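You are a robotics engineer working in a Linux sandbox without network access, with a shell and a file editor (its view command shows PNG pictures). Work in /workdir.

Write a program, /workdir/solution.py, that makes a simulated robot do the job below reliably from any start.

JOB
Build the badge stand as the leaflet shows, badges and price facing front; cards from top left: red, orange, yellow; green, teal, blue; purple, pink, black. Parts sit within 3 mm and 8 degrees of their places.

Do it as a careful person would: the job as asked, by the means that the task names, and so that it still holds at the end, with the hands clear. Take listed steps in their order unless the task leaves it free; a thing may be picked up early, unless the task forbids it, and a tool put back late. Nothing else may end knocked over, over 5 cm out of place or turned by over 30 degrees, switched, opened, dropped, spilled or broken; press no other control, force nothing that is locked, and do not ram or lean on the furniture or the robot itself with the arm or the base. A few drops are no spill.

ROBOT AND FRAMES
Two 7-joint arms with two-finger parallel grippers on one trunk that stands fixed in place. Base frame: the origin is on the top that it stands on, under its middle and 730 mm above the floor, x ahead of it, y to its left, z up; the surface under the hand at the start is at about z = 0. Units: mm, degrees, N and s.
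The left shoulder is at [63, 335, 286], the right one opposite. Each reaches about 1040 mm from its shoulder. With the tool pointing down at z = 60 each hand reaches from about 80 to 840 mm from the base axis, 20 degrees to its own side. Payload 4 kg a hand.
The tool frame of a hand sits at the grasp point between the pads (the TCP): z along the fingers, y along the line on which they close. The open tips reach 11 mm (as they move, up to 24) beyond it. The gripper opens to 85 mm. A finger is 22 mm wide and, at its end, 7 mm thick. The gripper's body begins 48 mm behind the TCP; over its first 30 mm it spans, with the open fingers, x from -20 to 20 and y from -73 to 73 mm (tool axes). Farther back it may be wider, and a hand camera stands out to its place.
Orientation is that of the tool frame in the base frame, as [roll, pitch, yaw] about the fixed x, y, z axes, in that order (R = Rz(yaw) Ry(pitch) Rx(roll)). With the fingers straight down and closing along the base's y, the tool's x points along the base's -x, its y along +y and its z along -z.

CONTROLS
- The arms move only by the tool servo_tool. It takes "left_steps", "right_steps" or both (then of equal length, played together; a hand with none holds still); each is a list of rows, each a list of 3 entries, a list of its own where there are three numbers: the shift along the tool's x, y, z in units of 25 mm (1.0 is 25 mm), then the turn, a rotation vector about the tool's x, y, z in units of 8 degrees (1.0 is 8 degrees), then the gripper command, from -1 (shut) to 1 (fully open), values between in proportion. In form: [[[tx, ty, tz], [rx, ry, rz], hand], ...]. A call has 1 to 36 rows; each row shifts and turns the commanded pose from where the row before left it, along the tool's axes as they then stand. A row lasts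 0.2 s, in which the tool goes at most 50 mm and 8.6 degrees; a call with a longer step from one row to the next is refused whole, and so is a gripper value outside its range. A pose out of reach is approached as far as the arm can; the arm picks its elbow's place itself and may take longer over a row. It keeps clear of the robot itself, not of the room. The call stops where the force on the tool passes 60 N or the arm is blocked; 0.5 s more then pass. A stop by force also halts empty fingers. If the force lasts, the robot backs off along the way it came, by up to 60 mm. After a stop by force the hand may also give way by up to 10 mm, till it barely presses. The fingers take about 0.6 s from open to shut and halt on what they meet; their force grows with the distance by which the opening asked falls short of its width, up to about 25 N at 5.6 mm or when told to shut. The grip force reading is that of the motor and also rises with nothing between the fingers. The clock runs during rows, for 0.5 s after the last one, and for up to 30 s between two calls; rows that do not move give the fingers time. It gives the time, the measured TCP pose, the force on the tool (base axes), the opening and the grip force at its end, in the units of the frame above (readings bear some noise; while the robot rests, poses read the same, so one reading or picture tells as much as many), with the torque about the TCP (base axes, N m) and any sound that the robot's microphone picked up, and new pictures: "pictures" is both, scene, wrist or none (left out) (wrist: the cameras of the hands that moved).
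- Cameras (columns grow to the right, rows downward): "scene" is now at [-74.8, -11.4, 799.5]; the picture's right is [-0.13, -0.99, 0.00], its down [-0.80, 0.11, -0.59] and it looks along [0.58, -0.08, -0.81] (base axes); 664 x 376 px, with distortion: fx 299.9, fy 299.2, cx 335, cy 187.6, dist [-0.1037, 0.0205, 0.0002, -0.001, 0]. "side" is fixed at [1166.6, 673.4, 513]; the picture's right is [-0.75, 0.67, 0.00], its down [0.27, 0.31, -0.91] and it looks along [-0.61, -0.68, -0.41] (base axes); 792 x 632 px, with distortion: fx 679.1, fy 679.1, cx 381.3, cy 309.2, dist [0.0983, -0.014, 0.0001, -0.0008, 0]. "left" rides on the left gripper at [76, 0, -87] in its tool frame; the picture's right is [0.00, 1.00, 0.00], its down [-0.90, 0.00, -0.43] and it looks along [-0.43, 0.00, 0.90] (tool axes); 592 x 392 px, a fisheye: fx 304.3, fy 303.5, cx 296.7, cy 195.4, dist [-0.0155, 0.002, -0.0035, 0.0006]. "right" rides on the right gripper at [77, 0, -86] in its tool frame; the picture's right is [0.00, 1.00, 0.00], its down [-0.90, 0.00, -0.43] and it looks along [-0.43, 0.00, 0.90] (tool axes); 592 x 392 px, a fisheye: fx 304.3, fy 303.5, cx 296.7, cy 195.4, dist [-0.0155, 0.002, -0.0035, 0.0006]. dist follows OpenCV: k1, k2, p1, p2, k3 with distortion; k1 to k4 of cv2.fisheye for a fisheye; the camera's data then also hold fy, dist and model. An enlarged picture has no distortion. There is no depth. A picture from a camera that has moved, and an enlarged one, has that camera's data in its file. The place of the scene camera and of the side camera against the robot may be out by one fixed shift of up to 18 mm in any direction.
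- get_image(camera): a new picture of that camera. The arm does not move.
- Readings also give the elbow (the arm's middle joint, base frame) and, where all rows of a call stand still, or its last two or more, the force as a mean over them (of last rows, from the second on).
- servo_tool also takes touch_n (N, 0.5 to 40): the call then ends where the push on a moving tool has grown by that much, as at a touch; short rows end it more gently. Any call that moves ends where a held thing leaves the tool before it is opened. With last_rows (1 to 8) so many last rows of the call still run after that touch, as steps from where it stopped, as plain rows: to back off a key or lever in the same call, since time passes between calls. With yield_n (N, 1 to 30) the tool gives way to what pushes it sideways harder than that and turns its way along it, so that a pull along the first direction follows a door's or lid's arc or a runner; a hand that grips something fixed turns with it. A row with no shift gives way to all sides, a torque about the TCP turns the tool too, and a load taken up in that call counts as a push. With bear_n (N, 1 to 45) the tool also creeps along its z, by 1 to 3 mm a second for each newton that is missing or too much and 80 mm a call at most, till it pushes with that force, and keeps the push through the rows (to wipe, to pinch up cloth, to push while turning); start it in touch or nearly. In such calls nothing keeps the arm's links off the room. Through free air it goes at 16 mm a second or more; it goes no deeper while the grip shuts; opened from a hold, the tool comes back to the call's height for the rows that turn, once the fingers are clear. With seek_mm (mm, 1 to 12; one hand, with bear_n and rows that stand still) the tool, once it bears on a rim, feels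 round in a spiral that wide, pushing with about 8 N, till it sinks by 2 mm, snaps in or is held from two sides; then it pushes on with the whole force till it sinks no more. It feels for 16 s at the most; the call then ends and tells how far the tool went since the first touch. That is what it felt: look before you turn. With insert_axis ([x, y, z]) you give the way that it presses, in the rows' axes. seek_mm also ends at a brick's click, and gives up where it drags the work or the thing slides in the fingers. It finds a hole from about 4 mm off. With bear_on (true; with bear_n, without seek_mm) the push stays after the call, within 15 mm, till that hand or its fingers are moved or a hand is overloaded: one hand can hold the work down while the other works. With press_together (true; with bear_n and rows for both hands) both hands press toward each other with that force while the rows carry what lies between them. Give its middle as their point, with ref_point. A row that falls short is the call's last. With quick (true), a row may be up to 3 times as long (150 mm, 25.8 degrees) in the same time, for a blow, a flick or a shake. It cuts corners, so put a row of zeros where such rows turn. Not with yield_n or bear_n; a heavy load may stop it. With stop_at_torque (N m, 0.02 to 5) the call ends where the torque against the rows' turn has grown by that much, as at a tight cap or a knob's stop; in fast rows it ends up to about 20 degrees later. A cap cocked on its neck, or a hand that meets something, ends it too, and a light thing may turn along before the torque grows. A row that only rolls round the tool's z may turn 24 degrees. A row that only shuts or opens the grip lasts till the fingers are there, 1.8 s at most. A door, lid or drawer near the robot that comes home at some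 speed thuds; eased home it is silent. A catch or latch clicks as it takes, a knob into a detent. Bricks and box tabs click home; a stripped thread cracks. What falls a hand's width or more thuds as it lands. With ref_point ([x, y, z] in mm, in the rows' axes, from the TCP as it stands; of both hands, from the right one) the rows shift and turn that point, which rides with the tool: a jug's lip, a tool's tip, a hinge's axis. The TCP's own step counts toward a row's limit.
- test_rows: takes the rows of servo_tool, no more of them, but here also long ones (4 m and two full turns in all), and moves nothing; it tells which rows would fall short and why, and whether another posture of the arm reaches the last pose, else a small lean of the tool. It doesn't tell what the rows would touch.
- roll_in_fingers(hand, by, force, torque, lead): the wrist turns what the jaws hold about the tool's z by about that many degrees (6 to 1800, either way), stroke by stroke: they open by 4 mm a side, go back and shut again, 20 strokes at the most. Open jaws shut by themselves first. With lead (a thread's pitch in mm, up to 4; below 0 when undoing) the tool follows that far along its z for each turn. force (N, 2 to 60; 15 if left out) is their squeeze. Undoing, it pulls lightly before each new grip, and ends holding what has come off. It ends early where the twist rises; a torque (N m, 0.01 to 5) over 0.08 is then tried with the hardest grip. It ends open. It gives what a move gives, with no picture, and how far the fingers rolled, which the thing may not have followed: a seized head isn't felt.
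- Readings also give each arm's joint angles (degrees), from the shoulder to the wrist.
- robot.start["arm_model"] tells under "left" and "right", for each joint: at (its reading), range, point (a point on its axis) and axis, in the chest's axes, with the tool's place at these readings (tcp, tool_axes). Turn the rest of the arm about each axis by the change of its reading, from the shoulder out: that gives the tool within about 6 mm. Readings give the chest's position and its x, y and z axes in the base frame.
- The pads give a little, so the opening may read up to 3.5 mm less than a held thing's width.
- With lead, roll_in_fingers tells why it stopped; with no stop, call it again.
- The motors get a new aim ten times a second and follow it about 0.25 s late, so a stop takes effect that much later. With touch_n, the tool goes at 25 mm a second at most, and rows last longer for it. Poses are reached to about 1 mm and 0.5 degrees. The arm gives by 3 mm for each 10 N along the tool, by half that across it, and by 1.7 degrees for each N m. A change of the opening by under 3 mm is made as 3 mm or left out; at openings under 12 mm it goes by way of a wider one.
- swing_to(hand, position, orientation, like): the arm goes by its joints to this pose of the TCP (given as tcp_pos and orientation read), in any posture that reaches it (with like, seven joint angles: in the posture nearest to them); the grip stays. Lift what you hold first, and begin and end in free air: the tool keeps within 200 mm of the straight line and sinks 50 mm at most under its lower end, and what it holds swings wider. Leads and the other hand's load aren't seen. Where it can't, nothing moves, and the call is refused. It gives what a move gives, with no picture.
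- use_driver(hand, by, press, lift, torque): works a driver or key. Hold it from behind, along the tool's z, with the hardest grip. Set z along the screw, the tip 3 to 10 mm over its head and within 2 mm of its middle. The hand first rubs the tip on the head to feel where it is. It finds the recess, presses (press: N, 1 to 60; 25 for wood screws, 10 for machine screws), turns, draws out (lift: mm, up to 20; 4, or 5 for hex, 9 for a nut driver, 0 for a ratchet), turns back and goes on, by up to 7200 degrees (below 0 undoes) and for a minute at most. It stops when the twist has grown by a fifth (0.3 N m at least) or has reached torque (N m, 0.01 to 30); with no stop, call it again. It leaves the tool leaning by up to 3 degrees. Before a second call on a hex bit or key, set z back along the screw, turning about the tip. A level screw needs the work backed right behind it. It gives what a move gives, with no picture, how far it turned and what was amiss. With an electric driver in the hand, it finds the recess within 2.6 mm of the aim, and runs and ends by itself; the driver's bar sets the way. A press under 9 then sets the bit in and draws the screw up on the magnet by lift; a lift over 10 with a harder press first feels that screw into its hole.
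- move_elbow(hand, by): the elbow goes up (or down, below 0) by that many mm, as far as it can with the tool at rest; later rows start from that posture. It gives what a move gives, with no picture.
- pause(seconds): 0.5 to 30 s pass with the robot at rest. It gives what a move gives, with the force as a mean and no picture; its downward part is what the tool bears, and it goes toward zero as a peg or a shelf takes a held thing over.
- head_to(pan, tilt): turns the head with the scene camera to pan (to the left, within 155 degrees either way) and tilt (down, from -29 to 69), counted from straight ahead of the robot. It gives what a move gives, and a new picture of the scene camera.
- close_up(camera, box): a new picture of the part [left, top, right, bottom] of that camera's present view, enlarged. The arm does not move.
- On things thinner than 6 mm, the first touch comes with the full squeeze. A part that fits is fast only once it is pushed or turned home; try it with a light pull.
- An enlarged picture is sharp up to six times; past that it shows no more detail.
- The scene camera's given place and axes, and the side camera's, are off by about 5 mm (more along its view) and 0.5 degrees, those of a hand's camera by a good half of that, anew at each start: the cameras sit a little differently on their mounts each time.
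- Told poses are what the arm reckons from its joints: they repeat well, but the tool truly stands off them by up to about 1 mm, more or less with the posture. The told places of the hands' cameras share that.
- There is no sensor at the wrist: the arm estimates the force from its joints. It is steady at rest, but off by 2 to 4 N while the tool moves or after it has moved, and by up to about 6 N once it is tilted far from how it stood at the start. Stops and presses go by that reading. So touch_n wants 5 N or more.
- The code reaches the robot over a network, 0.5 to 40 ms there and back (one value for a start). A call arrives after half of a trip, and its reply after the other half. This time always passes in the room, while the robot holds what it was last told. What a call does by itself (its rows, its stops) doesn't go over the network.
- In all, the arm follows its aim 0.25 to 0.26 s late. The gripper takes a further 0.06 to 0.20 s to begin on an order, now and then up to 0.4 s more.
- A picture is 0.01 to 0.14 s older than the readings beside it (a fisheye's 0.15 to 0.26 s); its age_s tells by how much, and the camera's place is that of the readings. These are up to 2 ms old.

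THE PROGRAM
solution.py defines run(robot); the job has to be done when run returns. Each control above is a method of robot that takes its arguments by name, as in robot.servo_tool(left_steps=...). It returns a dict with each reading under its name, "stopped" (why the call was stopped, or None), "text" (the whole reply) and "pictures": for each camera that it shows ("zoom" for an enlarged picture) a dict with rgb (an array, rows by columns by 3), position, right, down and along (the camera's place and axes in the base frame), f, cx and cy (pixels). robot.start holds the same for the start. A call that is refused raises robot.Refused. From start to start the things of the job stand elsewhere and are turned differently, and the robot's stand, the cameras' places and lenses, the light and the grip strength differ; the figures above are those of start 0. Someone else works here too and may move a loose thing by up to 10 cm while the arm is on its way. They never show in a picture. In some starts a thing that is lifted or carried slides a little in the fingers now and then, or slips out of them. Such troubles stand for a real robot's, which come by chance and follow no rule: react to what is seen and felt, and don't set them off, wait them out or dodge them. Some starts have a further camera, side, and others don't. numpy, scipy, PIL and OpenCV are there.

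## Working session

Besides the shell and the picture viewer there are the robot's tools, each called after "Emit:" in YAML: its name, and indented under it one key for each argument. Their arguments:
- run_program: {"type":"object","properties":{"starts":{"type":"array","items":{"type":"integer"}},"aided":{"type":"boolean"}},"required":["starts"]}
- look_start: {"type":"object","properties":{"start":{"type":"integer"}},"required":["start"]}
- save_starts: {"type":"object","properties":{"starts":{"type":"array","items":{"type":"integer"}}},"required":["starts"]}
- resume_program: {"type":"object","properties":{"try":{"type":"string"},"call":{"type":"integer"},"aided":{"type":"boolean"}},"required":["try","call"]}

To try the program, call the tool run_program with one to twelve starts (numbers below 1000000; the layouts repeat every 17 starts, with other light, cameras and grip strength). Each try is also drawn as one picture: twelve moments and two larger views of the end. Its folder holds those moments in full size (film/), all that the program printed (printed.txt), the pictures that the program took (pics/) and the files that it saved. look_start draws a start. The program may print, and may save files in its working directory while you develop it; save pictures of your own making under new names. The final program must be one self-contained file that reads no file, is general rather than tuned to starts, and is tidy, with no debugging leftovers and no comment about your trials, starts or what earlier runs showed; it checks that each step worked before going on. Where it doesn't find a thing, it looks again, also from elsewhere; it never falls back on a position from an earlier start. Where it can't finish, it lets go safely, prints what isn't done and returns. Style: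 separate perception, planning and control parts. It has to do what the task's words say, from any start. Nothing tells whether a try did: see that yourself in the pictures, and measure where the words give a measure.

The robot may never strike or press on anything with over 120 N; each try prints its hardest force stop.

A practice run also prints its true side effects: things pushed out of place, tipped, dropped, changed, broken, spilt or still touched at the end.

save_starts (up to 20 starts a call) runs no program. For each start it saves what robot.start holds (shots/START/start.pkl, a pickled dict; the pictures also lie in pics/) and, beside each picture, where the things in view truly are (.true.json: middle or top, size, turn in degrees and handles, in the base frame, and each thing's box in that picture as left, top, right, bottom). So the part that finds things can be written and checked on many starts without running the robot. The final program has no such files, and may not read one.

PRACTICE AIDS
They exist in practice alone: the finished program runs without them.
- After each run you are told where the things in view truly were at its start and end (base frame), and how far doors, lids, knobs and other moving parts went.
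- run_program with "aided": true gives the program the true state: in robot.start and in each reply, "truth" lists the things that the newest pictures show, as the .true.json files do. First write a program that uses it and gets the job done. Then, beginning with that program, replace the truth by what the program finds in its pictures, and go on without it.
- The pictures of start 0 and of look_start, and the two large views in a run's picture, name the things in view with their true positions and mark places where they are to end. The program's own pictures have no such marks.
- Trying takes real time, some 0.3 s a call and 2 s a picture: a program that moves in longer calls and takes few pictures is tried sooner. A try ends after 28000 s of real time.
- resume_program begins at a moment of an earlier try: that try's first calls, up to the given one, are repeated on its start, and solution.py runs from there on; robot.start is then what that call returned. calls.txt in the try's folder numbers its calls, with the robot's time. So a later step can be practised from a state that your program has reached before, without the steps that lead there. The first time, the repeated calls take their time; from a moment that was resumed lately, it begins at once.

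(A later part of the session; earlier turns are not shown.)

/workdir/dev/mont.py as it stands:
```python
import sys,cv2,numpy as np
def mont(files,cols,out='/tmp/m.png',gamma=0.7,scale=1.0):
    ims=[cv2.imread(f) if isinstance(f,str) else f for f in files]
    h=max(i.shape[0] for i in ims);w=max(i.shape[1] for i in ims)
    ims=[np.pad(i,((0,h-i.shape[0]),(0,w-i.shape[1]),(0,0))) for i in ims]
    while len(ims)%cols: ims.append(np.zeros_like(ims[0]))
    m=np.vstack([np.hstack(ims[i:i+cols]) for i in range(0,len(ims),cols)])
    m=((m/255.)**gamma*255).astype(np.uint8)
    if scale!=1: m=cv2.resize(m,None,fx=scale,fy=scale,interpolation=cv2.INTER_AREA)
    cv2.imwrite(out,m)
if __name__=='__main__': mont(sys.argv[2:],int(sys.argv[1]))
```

```bash
cd /workdir && cut -c1-230 runs/008_start0/trace.txt | head -120
```

```text
[38 t=123]   fit1 card s=0.93/34 x=0.92 d=[-0.2   0.    0.05  0.53 -0.04 -0.46]
[38 t=123]   fit2 card s=0.79/37 x=0.84 d=[-0.62 -0.46 -0.06  0.98  0.04 -1.66]
[38 t=123]   fit3 card s=0.78/43 x=0.91 d=[-0.31  0.15  0.21  0.65 -0.05  0.89]
[38 t=123]   fit4 card s=0.80/41 x=0.82 d=[-0.67  0.24  0.06  0.48 -0.08  0.14]
[38 t=123]   fit5 card s=0.91/22 x=0.87 d=[-0.82 -0.01  0.01  0.36 -0.02  0.35]
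[38 t=123]   fit6 card s=0.88/18 x=0.82 d=[-0.43 -0.29 -0.12  0.39 -0.01 -0.08]
[38 t=123]   fit7 card s=0.86/32 x=0.82 d=[ 0.15  0.04 -0.05  0.29 -0.01 -0.26]
[38 t=123]   fit8 card s=0.90/30 x=0.89 d=[-0.61  0.5   0.06 -0.33 -0.03 -0.31]
[38 t=123]   fit9 card s=0.87/20 x=0.82 d=[-0.22 -0.32 -0.04  0.42 -0.   -0.26]
[38 t=123]   fit10 price  s=0.60/31 x=0.51 d=[ 0.52  0.47  0.08 -0.28  0.01 -0.45]
[40 t=126]   fit11 card s=0.83/42 x=0.92 d=[-0.49  0.7  -0.4   0.59 -0.02 -0.16]
[40 t=126] SURVEY [array([-1.27, -1.06,  0.33, -0.2 , -0.14, -0.24]), array([-4.24,  4.36,  6.88,  0.22,  0.04, -0.14])] [568.42  15.93  29.  ] header(575,-320,10,0) drilled rail(575,-211,9,0) plain rail(575,-155,10,0) plain rail(
[40 t=126] SEAT left cheek
[41 t=133]  pick right [724.22 -43.4    9.01] x -36 lean 15 open 21.0
[43 t=137]   fit12 cheek s=0.75/33 x=0.58 d=[-0.26  0.48 -0.22 -0.07 -0.01 -0.18]
[45 t=140]   call right stop: None pos [725.2  -7.5  97.2] F [-0.1 -0.6 -1.4] w 20.8
[47 t=143]   held w 6.0 f 24.1 J [  18.   69.  -13.   25.   -2.   80. -112.]
[50 t=148]   fit13 cheek s=0.80/147 x=0.78 d=[ 0.71  1.04  0.12 -0.03  0.28  0.18] | base s=0.84/127 x=0.79 st=[ 0.37  0.3  -0.67]
[50 t=148]    err [ 0.92  0.87 13.03 -0.02  0.08 -0.15] doubt 0.47 track [-0.3  -0.14  0.05  0.06  0.08  0.18]
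[53 t=150]   fit14 cheek s=0.79/147 x=0.77 d=[-0.4  -0.14 -0.3   0.05  0.06 -0.07] | base s=0.84/103 x=0.78 st=[ 0.4   0.14 -0.44]
[53 t=150]    err [-0.11  0.38  3.66  0.02  0.07 -0.21] doubt 0.42 track [ 0.22 -0.37  0.01  0.01 -0.05  0.09]
[54 t=152]   call right stop: stopped in row 6 (right hand): the force on the tool changed by as much as was asked; the commanded pose now lies on the row's line, as far along as the tool got pos [522.8 -82.1 117. ] F [-1.9 -1.8 -
[54 t=152]   pressed False [-0.1   0.58  0.26  0.02  0.07 -0.21] F [-1.9 -1.8 -2.6]
[57 t=153]   fit15 cheek s=0.80/147 x=0.79 d=[-0.    0.01 -0.03  0.01  0.01  0.1 ] | base s=0.84/114 x=0.80 st=[ 0.24  0.1  -0.51]
[57 t=153]    err [0.89 0.78 7.44 0.02 0.03 0.3 ] doubt 0.47 track [ 0.44  0.12 -0.22 -0.06  0.   -0.23]
[60 t=155]   fit16 cheek s=0.78/149 x=0.77 d=[ 0.01  0.18 -0.63  0.02  0.11 -0.03] | base s=0.86/103 x=0.82 st=[ 0.34 -0.07 -0.19]
[60 t=155]    err [-0.14  0.27  3.75  0.04  0.01  0.28] doubt 0.42 track [-0.13  0.03 -0.12 -0.03  0.04 -0.18]
[61 t=158]   call right stop: stopped in row 12 (right hand): the force on the tool changed by as much as was asked; the commanded pose now lies on the row's line, as far along as the tool got pos [522.9 -83.2 106. ] F [-1.1 -0.9 
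[61 t=158]   pressed True [  0.17  -0.29 -11.02   0.04   0.11  -0.12] F [-1.1 -0.9 -0.8]
[66 t=163]   fit17 cheek s=0.72/138 x=0.75 d=[ 0.22 -0.23 -0.25 -0.08 -0.07  0.02] | base s=0.78/82 x=0.81 st=[ 0.63  0.03 -0.15]
[66 t=163]    err [  0.17  -0.29 -10.49   0.06   0.    -0.14] doubt 0.49 track [-0.3   0.24  0.02  0.06 -0.   -0.  ]
[66 t=163] DONE left cheek [ 0.17 -0.29  1.51  0.06  0.   -0.14]
[66 t=163] SEAT right cheek
[68 t=173]  pick left [723.82 126.6    9.35] x -40 lean 0 open 21.0
[70 t=180]   fit18 cheek s=0.75/70 x=0.65 d=[ 1.36 -0.13  0.1  -0.1  -0.01 -0.09]
[72 t=184]   call left stop: None pos [723.7 165.2  95.9] F [-0.1  1.1  2.8] w 20.8
[74 t=187]   held w 6.0 f 23.2 J [  6.  65. -29.  36.  26.  83.  67.]
[77 t=192]   fit19 cheek s=0.80/162 x=0.75 d=[ 0.37  0.78 -0.1   0.37 -0.14  0.06] | base s=0.86/130 x=0.82 st=[ 0.13 -0.58 -1.05]
[77 t=192]    err [ 0.35  1.33 10.85  0.44 -0.06 -0.08] doubt 0.44 track [ 0.15  0.08 -0.06  0.05 -0.    0.07]
[80 t=194]   fit20 cheek s=0.84/164 x=0.78 d=[ 0.19 -0.13  0.14 -0.13  0.08  0.07] | base s=0.83/102 x=0.84 st=[ 0.1  -0.58 -0.92]
[80 t=194]    err [ 0.43 -0.35  4.42 -0.2   0.07 -0.01] doubt 0.41 track [ 0.17  0.11 -0.3  -0.04  0.03  0.05]
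[81 t=196]   call left stop: stopped in row 7 (left hand): the force on the tool changed by as much as was asked; the commanded pose now lies on the row's line, as far along as the tool got pos [518.9 112.5 116. ] F [-2.3  0.7  3.
[81 t=196]   pressed False [-0.16 -0.75  0.02 -0.2   0.07 -0.01] F [-2.3  0.7  3.3]
[84 t=198]   fit21 cheek s=0.84/163 x=0.79 d=[ 0.17 -0.15 -0.08 -0.23 -0.07  0.14] | base s=0.84/102 x=0.86 st=[-0.   -0.56 -0.82]
[84 t=198]    err [-0.35 -0.71  6.69 -0.42  0.03  0.14] doubt 0.45 track [-0.06 -0.06  0.17  0.    0.    0.  ]
[87 t=199]   fit22 cheek s=0.84/164 x=0.80 d=[ 0.12 -0.21  0.1   0.03 -0.05 -0.09] | base s=0.83/101 x=0.86 st=[-0.08 -0.4  -0.99]
[87 t=199]    err [0.18 0.66 3.6  0.11 0.01 0.09] doubt 0.41 track [ 0.06 -0.38  0.18  0.05 -0.02 -0.09]
[90 t=201]   fit23 cheek s=0.84/164 x=0.79 d=[0.13 0.09 0.23 0.02 0.02 0.01] | base s=0.83/102 x=0.85 st=[-0.06 -0.44 -1.08]
[90 t=201]    err [0.27 0.59 4.31 0.13 0.05 0.12] doubt 0.41 track [ 0.12 -0.14 -0.    0.07 -0.01 -0.05]
[93 t=203]   fit24 cheek s=0.83/164 x=0.78 d=[ 0.06 -0.02 -0.19 -0.01 -0.03 -0.03] | base s=0.84/102 x=0.88 st=[-0.15 -0.36 -1.13]
[93 t=203]    err [-0.58  0.67  3.92  0.12  0.04  0.13] doubt 0.42 track [-0.27 -0.24 -0.15  0.08 -0.03 -0.07]
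[96 t=204]   fit25 cheek s=0.84/163 x=0.78 d=[ 0.1   0.    0.1  -0.    0.   -0.02] | base s=0.84/101 x=0.87 st=[-0.21 -0.37 -0.91]
[96 t=204]    err [-0.06  0.6   4.25  0.12  0.06  0.13] doubt 0.45 track [-0.01 -0.18 -0.15  0.07 -0.03 -0.08]
[98 t=208]   call left stop: stopped in row 6 (left hand): the force on the tool changed by as much as was asked; the commanded pose now lies on the row's line, as far along as the tool got pos [518.5 112.9 115.6] F [-1.7  0.8  2.
[98 t=208]   pressed False [-0.3  -0.05 -0.38  0.12 -0.04 -0.37] F [-1.7  0.8  2.1]
[101 t=209]   fit26 cheek s=0.78/164 x=0.77 d=[-0.16 -0.68  0.12 -0.58 -0.09  0.5 ] | base s=0.83/102 x=0.86 st=[-0.11 -0.41 -0.37]
[101 t=209]    err [-0.19 -1.03  7.16 -0.46 -0.03  0.09] doubt 0.46 track [ 0.42  0.12 -0.07  0.   -0.06  0.  ]
[104 t=211]   fit27 cheek s=0.81/164 x=0.81 d=[-0.14  0.43 -0.08  0.22  0.19 -0.21] | base s=0.84/101 x=0.87 st=[-0.16 -0.25 -1.09]
[104 t=211]    err [ 0.36  0.14  4.51  0.26  0.08 -0.12] doubt 0.44 track [-0.02  0.24 -0.27  0.02  0.08 -0.06]
[105 t=213]   call left stop: stopped in row 7 (left hand): the force on the tool changed by as much as was asked; the commanded pose now lies on the row's line, as far along as the tool got pos [518.4 112.8 115.8] F [-0.6 -0.2  1
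[105 t=213]   pressed False [-0.79 -0.51 -0.16 -0.24  0.19 -0.12] F [-0.6 -0.2  1.8]
[108 t=214]   fit28 cheek s=0.84/163 x=0.80 d=[-0.09  0.16  0.23  0.08 -0.26 -0.03] | base s=0.83/102 x=0.87 st=[ 0.05 -0.35 -0.89]
[108 t=214]    err [ 0.33 -0.74  6.65 -0.17 -0.06 -0.14] doubt 0.47 track [0.66 0.23 0.28 0.   0.   0.  ]
[111 t=216]   fit29 cheek s=0.83/163 x=0.79 d=[ 0.19  0.05 -0.01  0.14  0.09 -0.13] | base s=0.84/102 x=0.87 st=[-0.22 -0.39 -1.  ]
[111 t=216]    err [ 0.44  0.65  4.17  0.48 -0.05  0.21] doubt 0.45 track [ 0.14  0.06  0.11  0.2   0.1  -0.22]
[114 t=218]   fit30 cheek s=0.84/163 x=0.80 d=[-0.06 -0.09  0.08  0.06 -0.01 -0.09] | base s=0.84/101 x=0.87 st=[-0.07 -0.32 -1.37]
[114 t=218]    err [0.18 0.21 3.68 0.05 0.04 0.15] doubt 0.43 track [ 0.04  0.01  0.1  -0.01 -0.03 -0.13]
[115 t=221]   call left stop: stopped in row 13 (left hand): the force on the tool changed by as much as was asked; the commanded pose now lies on the row's line, as far along as the tool got pos [519.  113.2 104.9] F [-1.8  0.1  
[115 t=221]   pressed True [ -0.01   0.51 -10.82   0.05   0.04   0.15] F [-1.8  0.1  2.4]
[120 t=226]   fit31 cheek s=0.82/174 x=0.78 d=[-0.07  0.07 -0.9  -0.24  0.01  0.03] | base s=0.78/87 x=0.86 st=[-0.01 -0.21 -1.11]
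[120 t=226]    err [ -0.15   0.08 -10.96  -0.2    0.05   0.16] doubt 0.47 track [ 0.06  0.24 -0.2   0.    0.    0.  ]
[120 t=226] DONE right cheek [-0.15  0.08  1.04 -0.2   0.05  0.16]
[120 t=226] SEAT low rail
[121 t=232]  pick right [ 574.84 -155.16    9.52] x 0 lean 0 open 37.0
[123 t=238]   fit32 plain  s=0.80/103 x=0.59 d=[-0.46  0.36  0.05  0.04  0.06  0.04]
[125 t=242]   call right stop: None pos [ 576.  -155.3   38.3] F [ 0.2  0.2 -0.6] w 36.8
[127 t=245]   held w 22.0 f 24.9 J [  6.  49. -22.  84.  21.  51. -34.]
[130 t=250]   fit33 plain  s=0.83/200 x=0.76 d=[-0.92 -0.23 -0.62  0.26 -0.23 -0.  ] | cheek s=0.77/34 x=0.77 | cheek s=0.73/109 x=0.79 st=[ 0.89  0.63 -0.37]
[130 t=250]    err [-0.92 -0.69 11.93  0.46  0.04 -0.06] doubt 0.47 track [-0.04  0.04 -0.41 -0.12 -0.08 -0.07]
[133 t=252]   fit34 plain  s=0.81/200 x=0.74 d=[-0.14  0.13  0.07  0.04  0.    0.02] | cheek s=0.80/31 x=0.78 | cheek s=0.74/107 x=0.78 st=[ 0.89  0.41 -0.27]
[133 t=252]    err [-0.28  0.29  4.4   0.01  0.18 -0.05] doubt 0.46 track [-0.06  0.1  -0.08  0.02  0.08  0.03]
[134 t=255]   call right stop: None pos [606.2  14.9  70.9] F [ 0.5 -0.8 -0.5] w 22.0
[134 t=255]   pressed True [ -0.18  -0.06 -11.01   0.11  -0.02   0.04] F [ 0.5 -0.8 -0.5]
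[139 t=259]   fit35 plain  s=0.84/256 x=0.74 d=[ 0.31  0.34 -0.19  0.1  -0.04  0.1 ] | cheek s=0.73/34 x=0.77 | cheek s=0.73/105 x=0.81 st=[ 0.92  0.63 -0.12]
[139 t=259]    err [ -0.17  -0.23 -10.77   0.2   -0.09   0.  ] doubt 0.41 track [ 0.24  0.    0.18  0.   -0.   -0.  ]
[139 t=259] DONE low rail [ 0.17  0.23 -0.77 -0.2   0.09  0.  ]
[139 t=259] SEAT middle rail
[140 t=262]  pick right [ 575.11 -265.82    9.04] x 0 lean 0 open 37.0
[142 t=267]   fit36 plain  s=0.79/142 x=0.48 d=[-0.29  0.21  0.86  0.02  0.08 -0.01]
[144 t=270]   call right stop: None pos [ 575.4 -265.7   38.5] F [-0.7 -1.3 -0.8] w 37.2
[146 t=274]   held w 22.0 f 24.8 J [ -6.  46. -22.  89.  21.  49. -24.]
[149 t=279]   fit37 plain  s=0.85/197 x=0.78 d=[ 1.31  0.44 -1.11 -0.14  0.27  0.02] | cheek s=0.70/91 x=0.80 | cheek s=0.79/61 x=0.85 st=[ 0.83  0.41 -0.35]
[149 t=279]    err [-0.07 -0.02 10.79 -0.14  0.18  0.4 ] doubt 0.43 track [ 0.13  0.11  0.03  0.    0.05 -0.09]
[152 t=281]   fit38 plain  s=0.85/202 x=0.77 d=[-0.01  0.18  0.06 -0.02 -0.05  0.06] | cheek s=0.73/83 x=0.81 | cheek s=0.77/58 x=0.81 st=[ 0.87  0.27 -0.44]
[152 t=281]    err [-0.14 -0.07  4.29 -0.16 -0.08  0.08] doubt 0.41 track [ 0.03 -0.09 -0.06  0.09 -0.01 -0.  ]
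[153 t=284]   call right stop: None pos [560.4  14.6 101.7] F [-2.3 -0.3  1.2] w 22.0
[153 t=284]   pressed True [  0.02  -0.02 -10.61  -0.06  -0.08   0.08] F [-2.3 -0.3  1.2]
[158 t=288]   fit39 plain  s=0.81/266 x=0.80 d=[ 0.13 -0.1  -1.26  0.03  0.    0.07] | cheek s=0.71/88 x=0.81 | cheek s=0.73/74 x=0.77 st=[ 0.92  0.52 -0.63]
[158 t=288]    err [ -0.28  -0.3  -11.    -0.04   0.01   0.07] doubt 0.40 track [ 0.06 -0.12 -0.38  0.   -0.    0.  ]
[158 t=288] DONE middle rail [-0.28 -0.3  -1.   -0.04  0.01  0.07]
[158 t=288] SEAT top rail
[158 t=288]  pick right [ 574.72 -210.69    8.61] x 0 lean 0 open 37.0
[160 t=294]   fit40 drille s=0.84/152 x=0.75 d=[-0.04  0.44  0.12  0.01  0.06 -0.07]
[162 t=297]   call right stop: None pos [ 575.  -210.7   37. ] F [-1.7 -1.6 -1.9] w 37.2
[164 t=300]   held w 22.0 f 24.6 J [  0.  48. -22.  87.  21.  50. -29.]
[167 t=305]   fit41 drille s=0.68/196 x=0.66 d=[ 0.47  0.3   0.25  0.34  0.55 -0.03] | cheek s=0.76/49 x=0.79 | cheek s=0.75/42 x=0.78 st=[ 0.87  0.29 -1.22]
[167 t=305]    err [-0.13  0.17 12.24  0.34  0.34 -0.03] doubt 0.52 track [ 0.4  -0.11  0.06  0.   -0.1   0.01]
[170 t=307]   fit42 drille s=0.69/196 x=0.64 d=[-0.02  0.12 -0.    0.08 -0.07 -0.05] | cheek s=0.73/45 x=0.78 | cheek s=0.76/40 x=0.77 st=[ 0.95  0.31 -1.11]
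[170 t=307]    err [-0.01 -0.12  3.92  0.31 -0.16  0.03] doubt 0.49 track [-0.04 -0.18  0.03 -0.14 -0.03 -0.04]
[171 t=310]   call right stop: None pos [514.4  16.  130.2] F [-1.1 -1.1  0. ] w 22.0
[171 t=310]   pressed True [  0.4   -0.72 -11.38  -0.09   0.14  -0.08] F [-1.1 -1.1  0. ]
[176 t=314]   fit43 drille s=0.70/282 x=0.73 d=[ 0.12 -0.1  -0.57  0.19 -0.05  0.1 ] | cheek s=0.72/58 x=0.77 | cheek s=0.74/65 x=0.74 st=[ 0.85  0.27 -1.41]
[176 t=314]    err [  0.26  -0.59 -11.2    0.1    0.13   0.02] doubt 0.39 track [-0.3  -0.3   0.28 -0.   -0.   -0.  ]
[176 t=314] DONE top rail [ 0.26 -0.59 -1.2   0.1   0.13  0.02]
[176 t=314] SEAT red card
[177 t=319]  pick left [558.2  219.84   9.15] x 0 lean 0 open 16.5
[180 t=328]   fit44 red ca s=0.81/39 x=0.84 d=[ 0.4  -0.34  0.11  1.47 -0.01 -0.51]
[182 t=331]   call left stop: None pos [558.2 220.4  91.1] F [-0.6 -3.   2.4] w 16.8
[184 t=334]   held w 1.6 f 18.3 J [ -4.  42. -26.  89.  21.  55.  60.]
[187 t=338]   fit45 red ca s=0.83/58 x=0.82 d=[ 0.27  0.28 -0.12 -0.04  0.19 -0.05] | drille s=0.71/226 x=0.70 st=[ 0.17 -0.74 -1.12]
```

View /workdir/runs/008_start0/film.png

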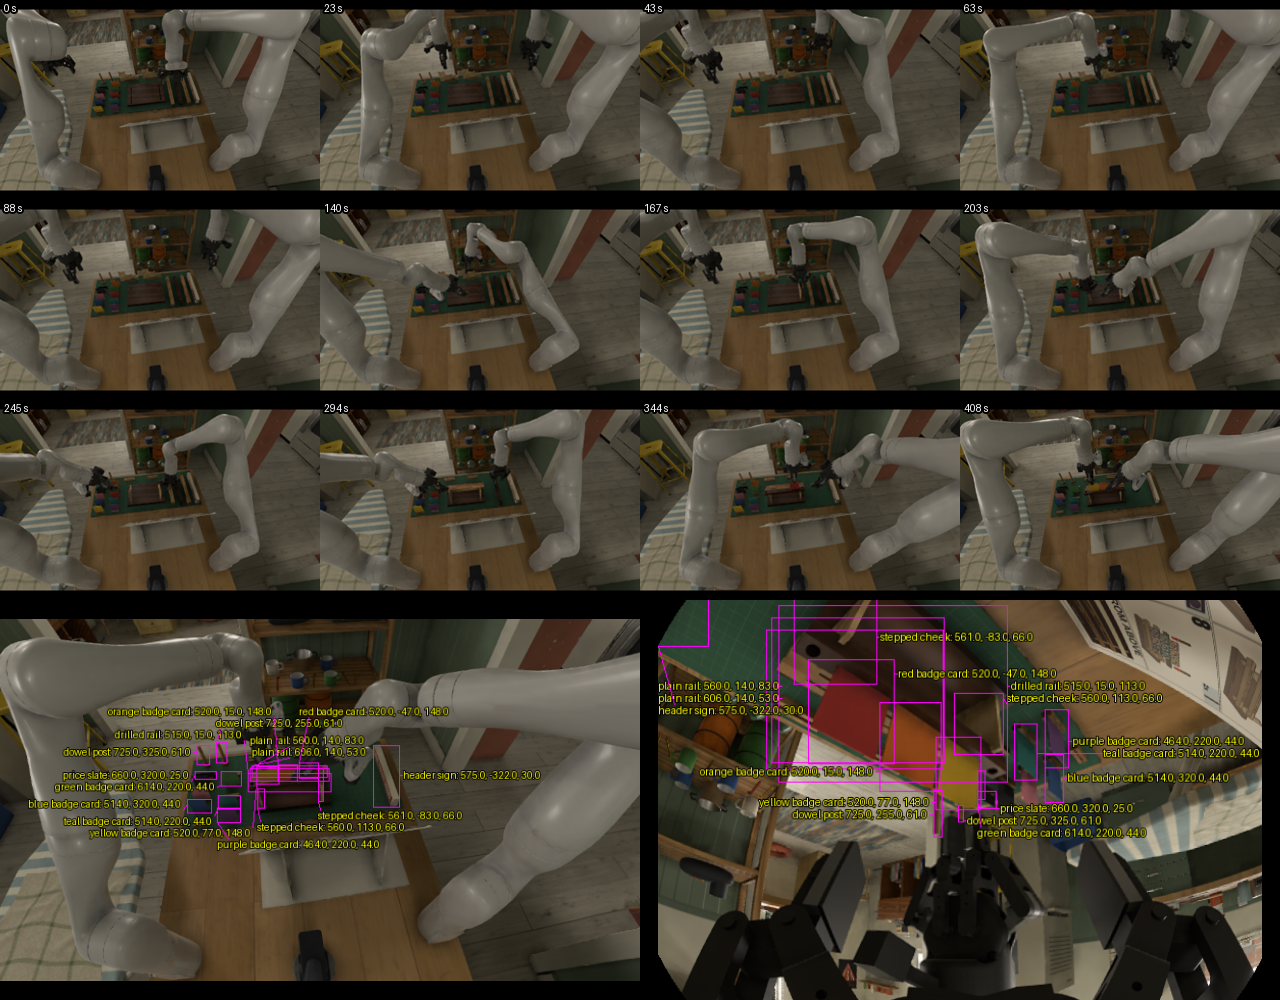

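```bash
cd /workdir && sed -i 's/stopped in row \([0-9]*\) ([a-z]* hand): the force on the tool changed by as much as was asked; the commanded pose now lies on the row.s line, as far along as the tool got/TOUCH\1/' runs/008_start0/trace.txt; cut -c1-200 runs/008_start0/trace.txt | tail -n +120; cd runs/008_start0; python3 ../../dev/mont.py 2 f020.jpg f031.jpg f034.jpg f046.jpg; python3 -c "
import cv2;m=cv2.imread('/tmp/m.png');cv2.imwrite('/tmp/m.png',cv2.resize(m,None,fx=.75,fy=.75,interpolation=cv2.INTER_AREA))"
```

```text
[187 t=338]   fit45 red ca s=0.83/58 x=0.82 d=[ 0.27  0.28 -0.12 -0.04  0.19 -0.05] | drille s=0.71/226 x=0.70 st=[ 0.17 -0.74 -1.12]
[187 t=338]    err [ 0.79  0.15 11.96 -0.3   0.29  0.09] doubt 0.58 track [ 0.22  0.35  0.26  0.   -0.02 -0.04]
[190 t=340]   fit46 red ca s=0.88/58 x=0.88 d=[ 0.12 -0.19  0.06 -0.06 -0.1   0.01] | drille s=0.73/220 x=0.68 st=[ 0.18 -0.8  -1.  ]
[190 t=340]    err [ 0.01  0.49  4.17 -0.2  -0.25  0.06] doubt 0.50 track [ 0.16  0.26  0.02 -0.06 -0.13 -0.06]
[191 t=343]   call left stop: None pos [515.4 -46.8 195.1] F [0.  1.2 7.9] w 1.6
[191 t=343]   pressed True [ -0.6   -0.86 -10.52  -0.2   -0.15   0.06] F [0.  1.2 7.9]
[196 t=347]   fit47 red ca s=0.73/70 x=0.78 d=[ 0.12  1.4  -0.28  5.46  0.08  0.05] | drille s=0.66/226 x=0.64 st=[ 0.17 -0.75 -1.15]
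[196 t=347]    err [ -0.11   0.21 -10.76   4.98  -0.17   0.05] doubt 0.52 track [ 0.18  0.   -0.18 -0.06 -0.06 -0.  ]
[196 t=347] DONE red card [-0.11  0.21  0.24  4.98 -0.17  0.05]
[196 t=347] SEAT orange card
[196 t=347]  pick left [658.98 219.97   9.54] x 0 lean 0 open 16.5
[198 t=352]   fit48 orange s=0.79/40 x=0.80 d=[0.16 0.38 0.05 1.53 0.01 0.09]
[200 t=355]   call left stop: None pos [658.3 219.8  91.2] F [-2.6  0.3  1.7] w 16.8
[202 t=358]   held w 1.6 f 18.6 J [ -2.  53. -27.  64.  23.  68.  65.]
[205 t=362]   fit49 orange s=0.85/57 x=0.86 d=[-0.06  0.34 -0.16 -0.08  0.09 -0.03] | drille s=0.68/188 x=0.81 st=[ 0.23 -0.74 -0.6 ]
[205 t=362]    err [-0.07  0.01 10.97  0.23  0.2   0.12] doubt 0.64 track [-0.02  0.02  0.43  0.11  0.1  -0.01]
[208 t=364]   fit50 orange s=0.83/57 x=0.82 d=[-0.02  0.03 -0.75 -0.02  0.08 -0.01] | drille s=0.64/176 x=0.77 st=[ 0.26 -0.23 -0.32]
[208 t=364]    err [-0.22  0.32  2.67  0.42  0.35  0.05] doubt 0.57 track [-0.26 -0.23  0.08 -0.14  0.12 -0.07]
[209 t=367]   call left stop: None pos [514.7  15.5 194.8] F [-2.6  0.5  6.8] w 1.6
[209 t=367]   pressed True [ -0.22  -0.41 -12.04  -0.18  -0.05   0.05] F [-2.6  0.5  6.8]
[214 t=371]   fit51 orange s=0.78/64 x=0.82 d=[-0.17  1.19 -0.34  5.94 -0.07  0.01] | drille s=0.67/207 x=0.78 st=[ 0.26 -0.77 -0.78]
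[214 t=371]    err [  0.37   0.79 -11.01   6.88  -0.16   0.02] doubt 0.61 track [-0.3  -0.    0.18  0.   -0.   -0.  ]
[214 t=371] DONE orange card [ 0.37  0.79 -0.01  6.88 -0.16  0.02]
[214 t=371] SEAT yellow card
[216 t=381]  pick left [459.79 319.89   9.48] x 0 lean 0 open 16.5
[218 t=388]   fit52 yellow s=0.84/34 x=0.88 d=[ 0.25  1.14 -0.23  2.51  0.01 -0.11]
[220 t=391]   call left stop: None pos [459.3 320.1  91.4] F [0.4 0.7 3.6] w 16.8
[222 t=394]   held w 1.6 f 18.1 J [-10.  28. -16. 111.  12.  42.  78.]
[225 t=399]   fit53 yellow s=0.86/57 x=0.85 d=[ 0.25  0.4  -0.22 -0.14 -0.11 -0.02] | drille s=0.71/127 x=0.90 st=[ 0.   -1.09 -0.88]
[225 t=399]    err [ 0.22  0.12 11.87  0.02 -0.32  0.18] doubt 0.64 track [ 0.36 -0.09 -0.28  0.04 -0.1  -0.02]
[228 t=401]   fit54 yellow s=0.85/61 x=0.85 d=[-0.05 -0.28 -0.01 -0.05  0.03  0.02] | drille s=0.73/114 x=0.88 st=[-0.11 -0.76 -0.66]
[228 t=401]    err [-0.36  0.12  4.34  0.05 -0.31  0.18] doubt 0.49 track [ 0.19 -0.11 -0.22 -0.01 -0.19 -0.11]
[229 t=404]   call left stop: TOUCH13 pos [513.3  77.9 195.7] F [-0.6  0.3  3. ] w 1.6
[229 t=404]   pressed True [ -0.23  -0.46 -10.78   0.16   0.2   -0.31] F [-0.6  0.3  3. ]
[234 t=408]   fit55 yellow s=0.29/72 x=0.31 d=[-1.12  0.13 -0.11  0.61 -0.06 -0.21] | drille s=0.60/137 x=0.85 st=[ 0.1  -0.78 -0.31]
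[234 t=408]    err [ -1.15  -0.5  -10.79   0.84   0.14  -0.46] doubt 0.69 track [0.12 0.24 0.24 0.   0.   0.  ]
[234 t=408] DONE yellow card [-1.15 -0.5   0.21  0.84  0.14 -0.46]
[234 t=408] SEAT green card
[234 t=408] TROUBLE in fit_in Trouble no grip for the green card
[234 t=408] END real 555 cpu 52
```

View /tmp/m.png

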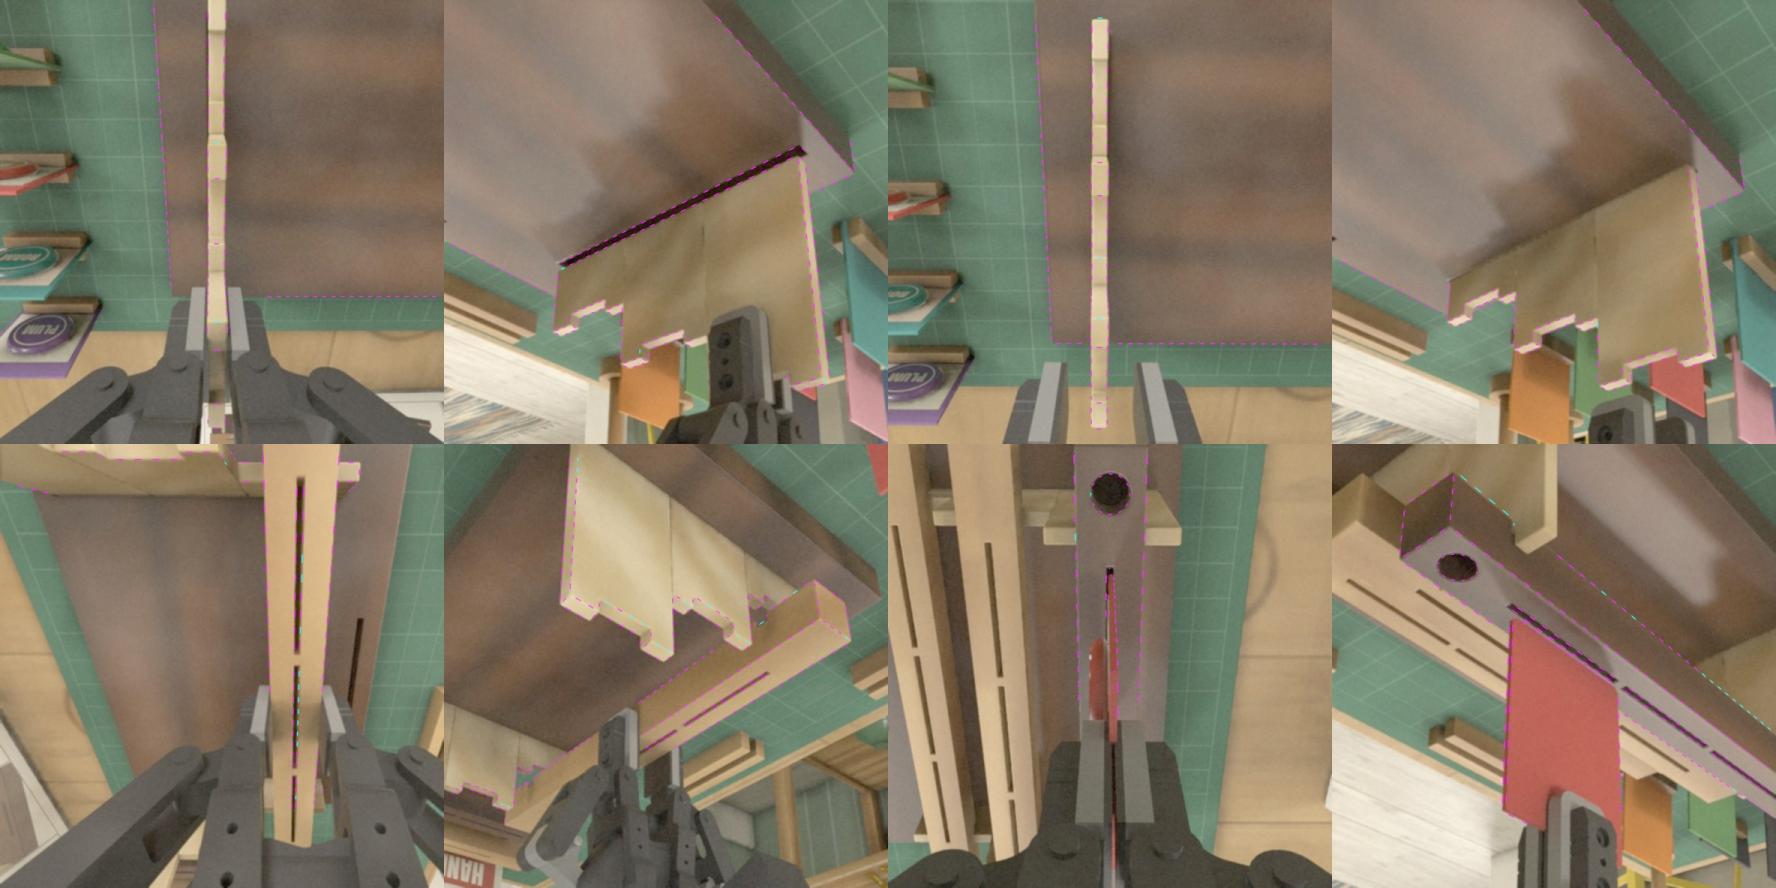

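```bash
cd /workdir && ls && wc -l src/*.py dev/*.py && cat dev/build.sh && cat src/a_geom.py src/b_shape.py
```

```text
dev
pics
runs
shots
solution.py
src
start0
   112 src/a_geom.py
   190 src/b2_parts.py
   156 src/b_shape.py
    98 src/c2_search.py
   138 src/c3_find.py
   222 src/c_fit.py
   116 src/d_kin.py
   191 src/e_plan.py
   115 src/f_control.py
   195 src/g_job.py
    88 dev/dims.py
    39 dev/dims2.py
    22 dev/e1.py
    18 dev/e2.py
    50 dev/e3.py
    20 dev/e4.py
    34 dev/lib0.py
    46 dev/lib1.py
    11 dev/mont.py
    24 dev/t_find.py
    36 dev/t_find2.py
    16 dev/t_find3.py
    16 dev/t_hold.py
    22 dev/t_leaf.py
    54 dev/t_plan.py
     9 dev/t_x.py
    70 dev/trace.py
    15 dev/viz.py
  2123 total
#!/bin/bash
cd /workdir; cat $(ls src/*.py | sort -t/ -k2,2 | python3 -c "
import sys
o='a_geom b_shape b2_parts c_fit c2_search c3_find d_kin e_plan f_control g_job'.split()
have=set(l.strip() for l in sys.stdin)
print(' '.join(f'src/{n}.py' for n in o if f'src/{n}.py' in have))") "$@" > solution.py
import copy
import functools
import itertools
import math

import cv2
import numpy as np
import scipy.fft
from scipy import ndimage
from scipy.optimize import linear_sum_assignment
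from scipy.spatial.transform import Rotation

# ============================================================================
# Geometry.  A pose is a 4 x 4 matrix; lengths are in mm, angles in degrees.
# ============================================================================

X, Y, Z = np.eye(3)
HANDS = ("left", "right")


def vec(*values):
    return np.array(values, float)


def unit(v):
    v = np.asarray(v, float)
    return v / np.maximum(np.linalg.norm(v, axis=-1, keepdims=True), 1e-12)


def pose(rot=None, at=(0, 0, 0)):
    T = np.eye(4)
    if rot is not None:
        T[:3, :3] = rot
    T[:3, 3] = at
    return T


def shift(x=0.0, y=0.0, z=0.0):
    return pose(at=(x, y, z))


def turn(axis, degrees):
    return pose(Rotation.from_rotvec(np.radians(degrees) * unit(axis)).as_matrix())


def inv(T):
    return pose(T[:3, :3].T, -T[:3, :3].T @ T[:3, 3])


def apply(T, points):
    return np.asarray(points, float) @ T[:3, :3].T + T[:3, 3]


def rotvec(R):
    return np.degrees(Rotation.from_matrix(R[:3, :3]).as_rotvec())


def twist(step):
    """The small motion (x, y, z, rx, ry, rz) as a pose."""
    return pose(Rotation.from_rotvec(np.radians(step[3:])).as_matrix(), step[:3])


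def untwist(T):
    return np.concatenate([T[:3, 3], rotvec(T)])


def gap(A, B):
    """Distance and angle between two poses."""
    d = untwist(inv(A) @ B)
    return np.linalg.norm(d[:3]), np.linalg.norm(d[3:])


def blend(A, B, s):
    return A @ twist(untwist(inv(A) @ B) * s)


def raised(T, by):
    return shift(z=by) @ T


def at_height(T, z):
    return raised(T, z - T[2, 3])


def upright(x, y, z, yaw):
    return shift(x, y, z) @ turn(Z, yaw)


def yaw_of(T):
    return math.degrees(math.atan2(T[1, 0], T[0, 0]))


def tilt_of(T):
    return math.degrees(math.acos(np.clip(T[2, 2], -1, 1)))


def levelled(T):
    return upright(*T[:3, 3], yaw_of(T))


def spanning(a, b):
    """The pose midway between two points, with x from one to the other and z up."""
    along = unit(b - a)
    side = unit(np.cross(Z, along))
    return pose(np.array([along, side, np.cross(along, side)]).T, (a + b) / 2)


def tool_down(heading, lean=0.0):
    """Fingers down, the hand camera facing `heading`; `lean` swings the fingers that way."""
    return turn(Z, heading) @ turn(Y, -lean) @ pose(np.diag([-1.0, 1.0, -1.0]))


# ============================================================================
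# Shapes: the edges that a camera can measure and the boxes that fill the room.
# ============================================================================


class Shape:
    """Edges cut into short probes, each with its two faces, plus solid boxes."""

    PROBE = 6.0
    WIDE = 50.0

    def __init__(self):
        self.rows = []
        self.boxes = []
        self.table = None

    def edge(self, a, b, face1, face2, widths=(WIDE, WIDE), dark=(0, 0, 0), trim=0.8):
        """An edge between two faces of the given widths; `dark` points to its darker side."""
        a, b = np.asarray(a, float), np.asarray(b, float)
        length = np.linalg.norm(b - a)
        trim = min(trim / length, 0.25)
        cuts = np.linspace(trim, 1 - trim, max(1, int(length / self.PROBE + 0.37)) + 1)
        for s, t in zip(cuts, cuts[1:]):
            self.rows.append(np.concatenate([a + s * (b - a), a + t * (b - a), face1, face2, dark, widths]))

    def solid(self, low, high):
        low, high = np.asarray(low, float), np.asarray(high, float)
        self.boxes.append(((low + high) / 2, np.abs(high - low) / 2))

    def plate(self, outline, thickness, foot=True):
        """A plate along x and z; the outline (x, z) runs anticlockwise from the foot's left end."""
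        corners = [vec(x, 0, z) for x, z in outline]
        sides = list(zip(corners, corners[1:] + corners[:1]))
        normals = [np.cross(unit(b - a), -Y) for a, b in sides]
        lengths = [np.linalg.norm(b - a) for a, b in sides]
        half = Y * thickness / 2
        for i, (a, b) in enumerate(sides):
            if lengths[i] > 3 and (foot or i > 0):
                for s in (-1, 1):
                    self.edge(a + s * half, b + s * half, normals[i], s * Y, (thickness, self.WIDE))
            if normals[i - 1] @ (b - a) < 0 and (foot or i > 1):
                self.edge(a - half, a + half, normals[i - 1], normals[i], (lengths[i - 1], lengths[i]))

    def frame(self, centre, u, v, face):
        """The four edges of a dark opening, or of a print, with half sides u and v."""
        for side, run in ((u, v), (-u, v), (v, u), (-v, u)):
            yield centre + side - run, centre + side + run, face, -unit(side)

    def slot(self, centre, u, v):
        for a, b, face, inward in self.frame(centre, u, v, Z):
            self.edge(a, b, face, face, dark=inward, trim=0.5)

    def ring(self, centre, radius, face, hole=False, count=12):
        for angle in np.arange(count) * 2 * math.pi / count:
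            out = vec(math.cos(angle), math.sin(angle), 0)
            run = np.cross(Z, out) * radius * 0.2
            mid = centre + out * radius * 0.994
            self.edge(mid - run, mid + run, face, face, dark=-out * hole, trim=0)

    def probes(self, eye):
        """Rows of (start, end, face 1, face 2, dark side, face widths) for an eye in this frame."""
        if self.table is None:
            self.table = np.array(self.rows)
        return self.table

    def landmarks(self):
        """The probes that lie the same from wherever they are seen."""
        return self.probes(None)

    def solids(self):
        return np.array([box[0] for box in self.boxes]), np.array([box[1] for box in self.boxes])

    def corners(self):
        signs = np.array(list(itertools.product((-1, 1), repeat=3)))
        return np.vstack([centre + signs * half for centre, half in self.boxes])


class Rod(Shape):
    """A chamfered round post, whose outline depends on where it is seen from."""

    def __init__(self, radius, length, chamfer):
        super().__init__()
        self.radius, self.length, self.chamfer = radius, length, chamfer
        self.solid((-radius, -radius, 0), (radius, radius, length))

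    def probes(self, eye):
        seen = Shape()
        near = unit(vec(eye[0], eye[1], 0))
        side = np.cross(Z, near)
        grazing = self.radius / max(math.hypot(eye[0], eye[1]), self.radius * 1.01)
        for s in (-1, 1):
            out = self.radius * (grazing * near + s * math.sqrt(1 - grazing ** 2) * side)
            seen.edge(out + Z * 2 * self.chamfer, out + Z * (self.length - 2 * self.chamfer), near, near)
        seen.ring(Z * self.length, self.radius - self.chamfer, Z)
        for angle in np.radians([-50, -25, 0, 25, 50]):
            out = math.cos(angle) * near + math.sin(angle) * side
            steep = eye[2] > math.hypot(eye[0], eye[1])
            mid = out * self.radius + Z * self.chamfer if steep else out * (self.radius - self.chamfer)
            run = np.cross(Z, out) * 0.8
            seen.edge(mid - run, mid + run, out, out, trim=0)
        return seen.probes(eye)

    def landmarks(self):
        top = Shape()
        top.ring(Z * self.length, self.radius - self.chamfer / 2, Z)
        return top.landmarks()


class Body:
    """A thing with a shape and a believed pose."""

    def __init__(self, name, shape, at):
        self.name, self.shape, self.pose = name, shape, at

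    def moved(self, to):
        return Body(self.name, self.shape, to)

    def corners(self):
        return apply(self.pose, self.shape.corners)

    def bounds(self):
        corners = self.corners()
        return corners.min(0), corners.max(0)


def separation(a, b):
    """A lower bound of the distance between two bodies; negative where they overlap."""
    T = inv(a.pose) @ b.pose
    R = T[:3, :3]
    crossed = np.cross(np.eye(3)[:, None], R.T[None]).reshape(9, 3)
    axes = np.vstack([np.eye(3), R.T, unit(crossed[np.linalg.norm(crossed, axis=1) > 0.05])])
    (ca, ha), (cb, hb) = a.shape.solids, b.shape.solids
    apart = np.abs((ca @ axes.T)[:, None] - (apply(T, cb) @ axes.T)[None])
    return (apart - (ha @ np.abs(axes.T))[:, None] - (hb @ np.abs(axes @ R).T)[None]).max(-1).min()


def clearance(movers, obstacles, enough=40.0):
    """The least separation between the two groups, or `enough` if they are at least that far apart."""
    least = enough
    for a in movers:
        low, high = a.bounds()
        for b in obstacles:
            other_low, other_high = b.bounds()
            if max((low - other_high).max(), (other_low - high).max()) < least:
                least = min(least, separation(a, b))
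    return least


def block(low, high):
    shape = Shape()
    shape.solid(low, high)
    return shape
```

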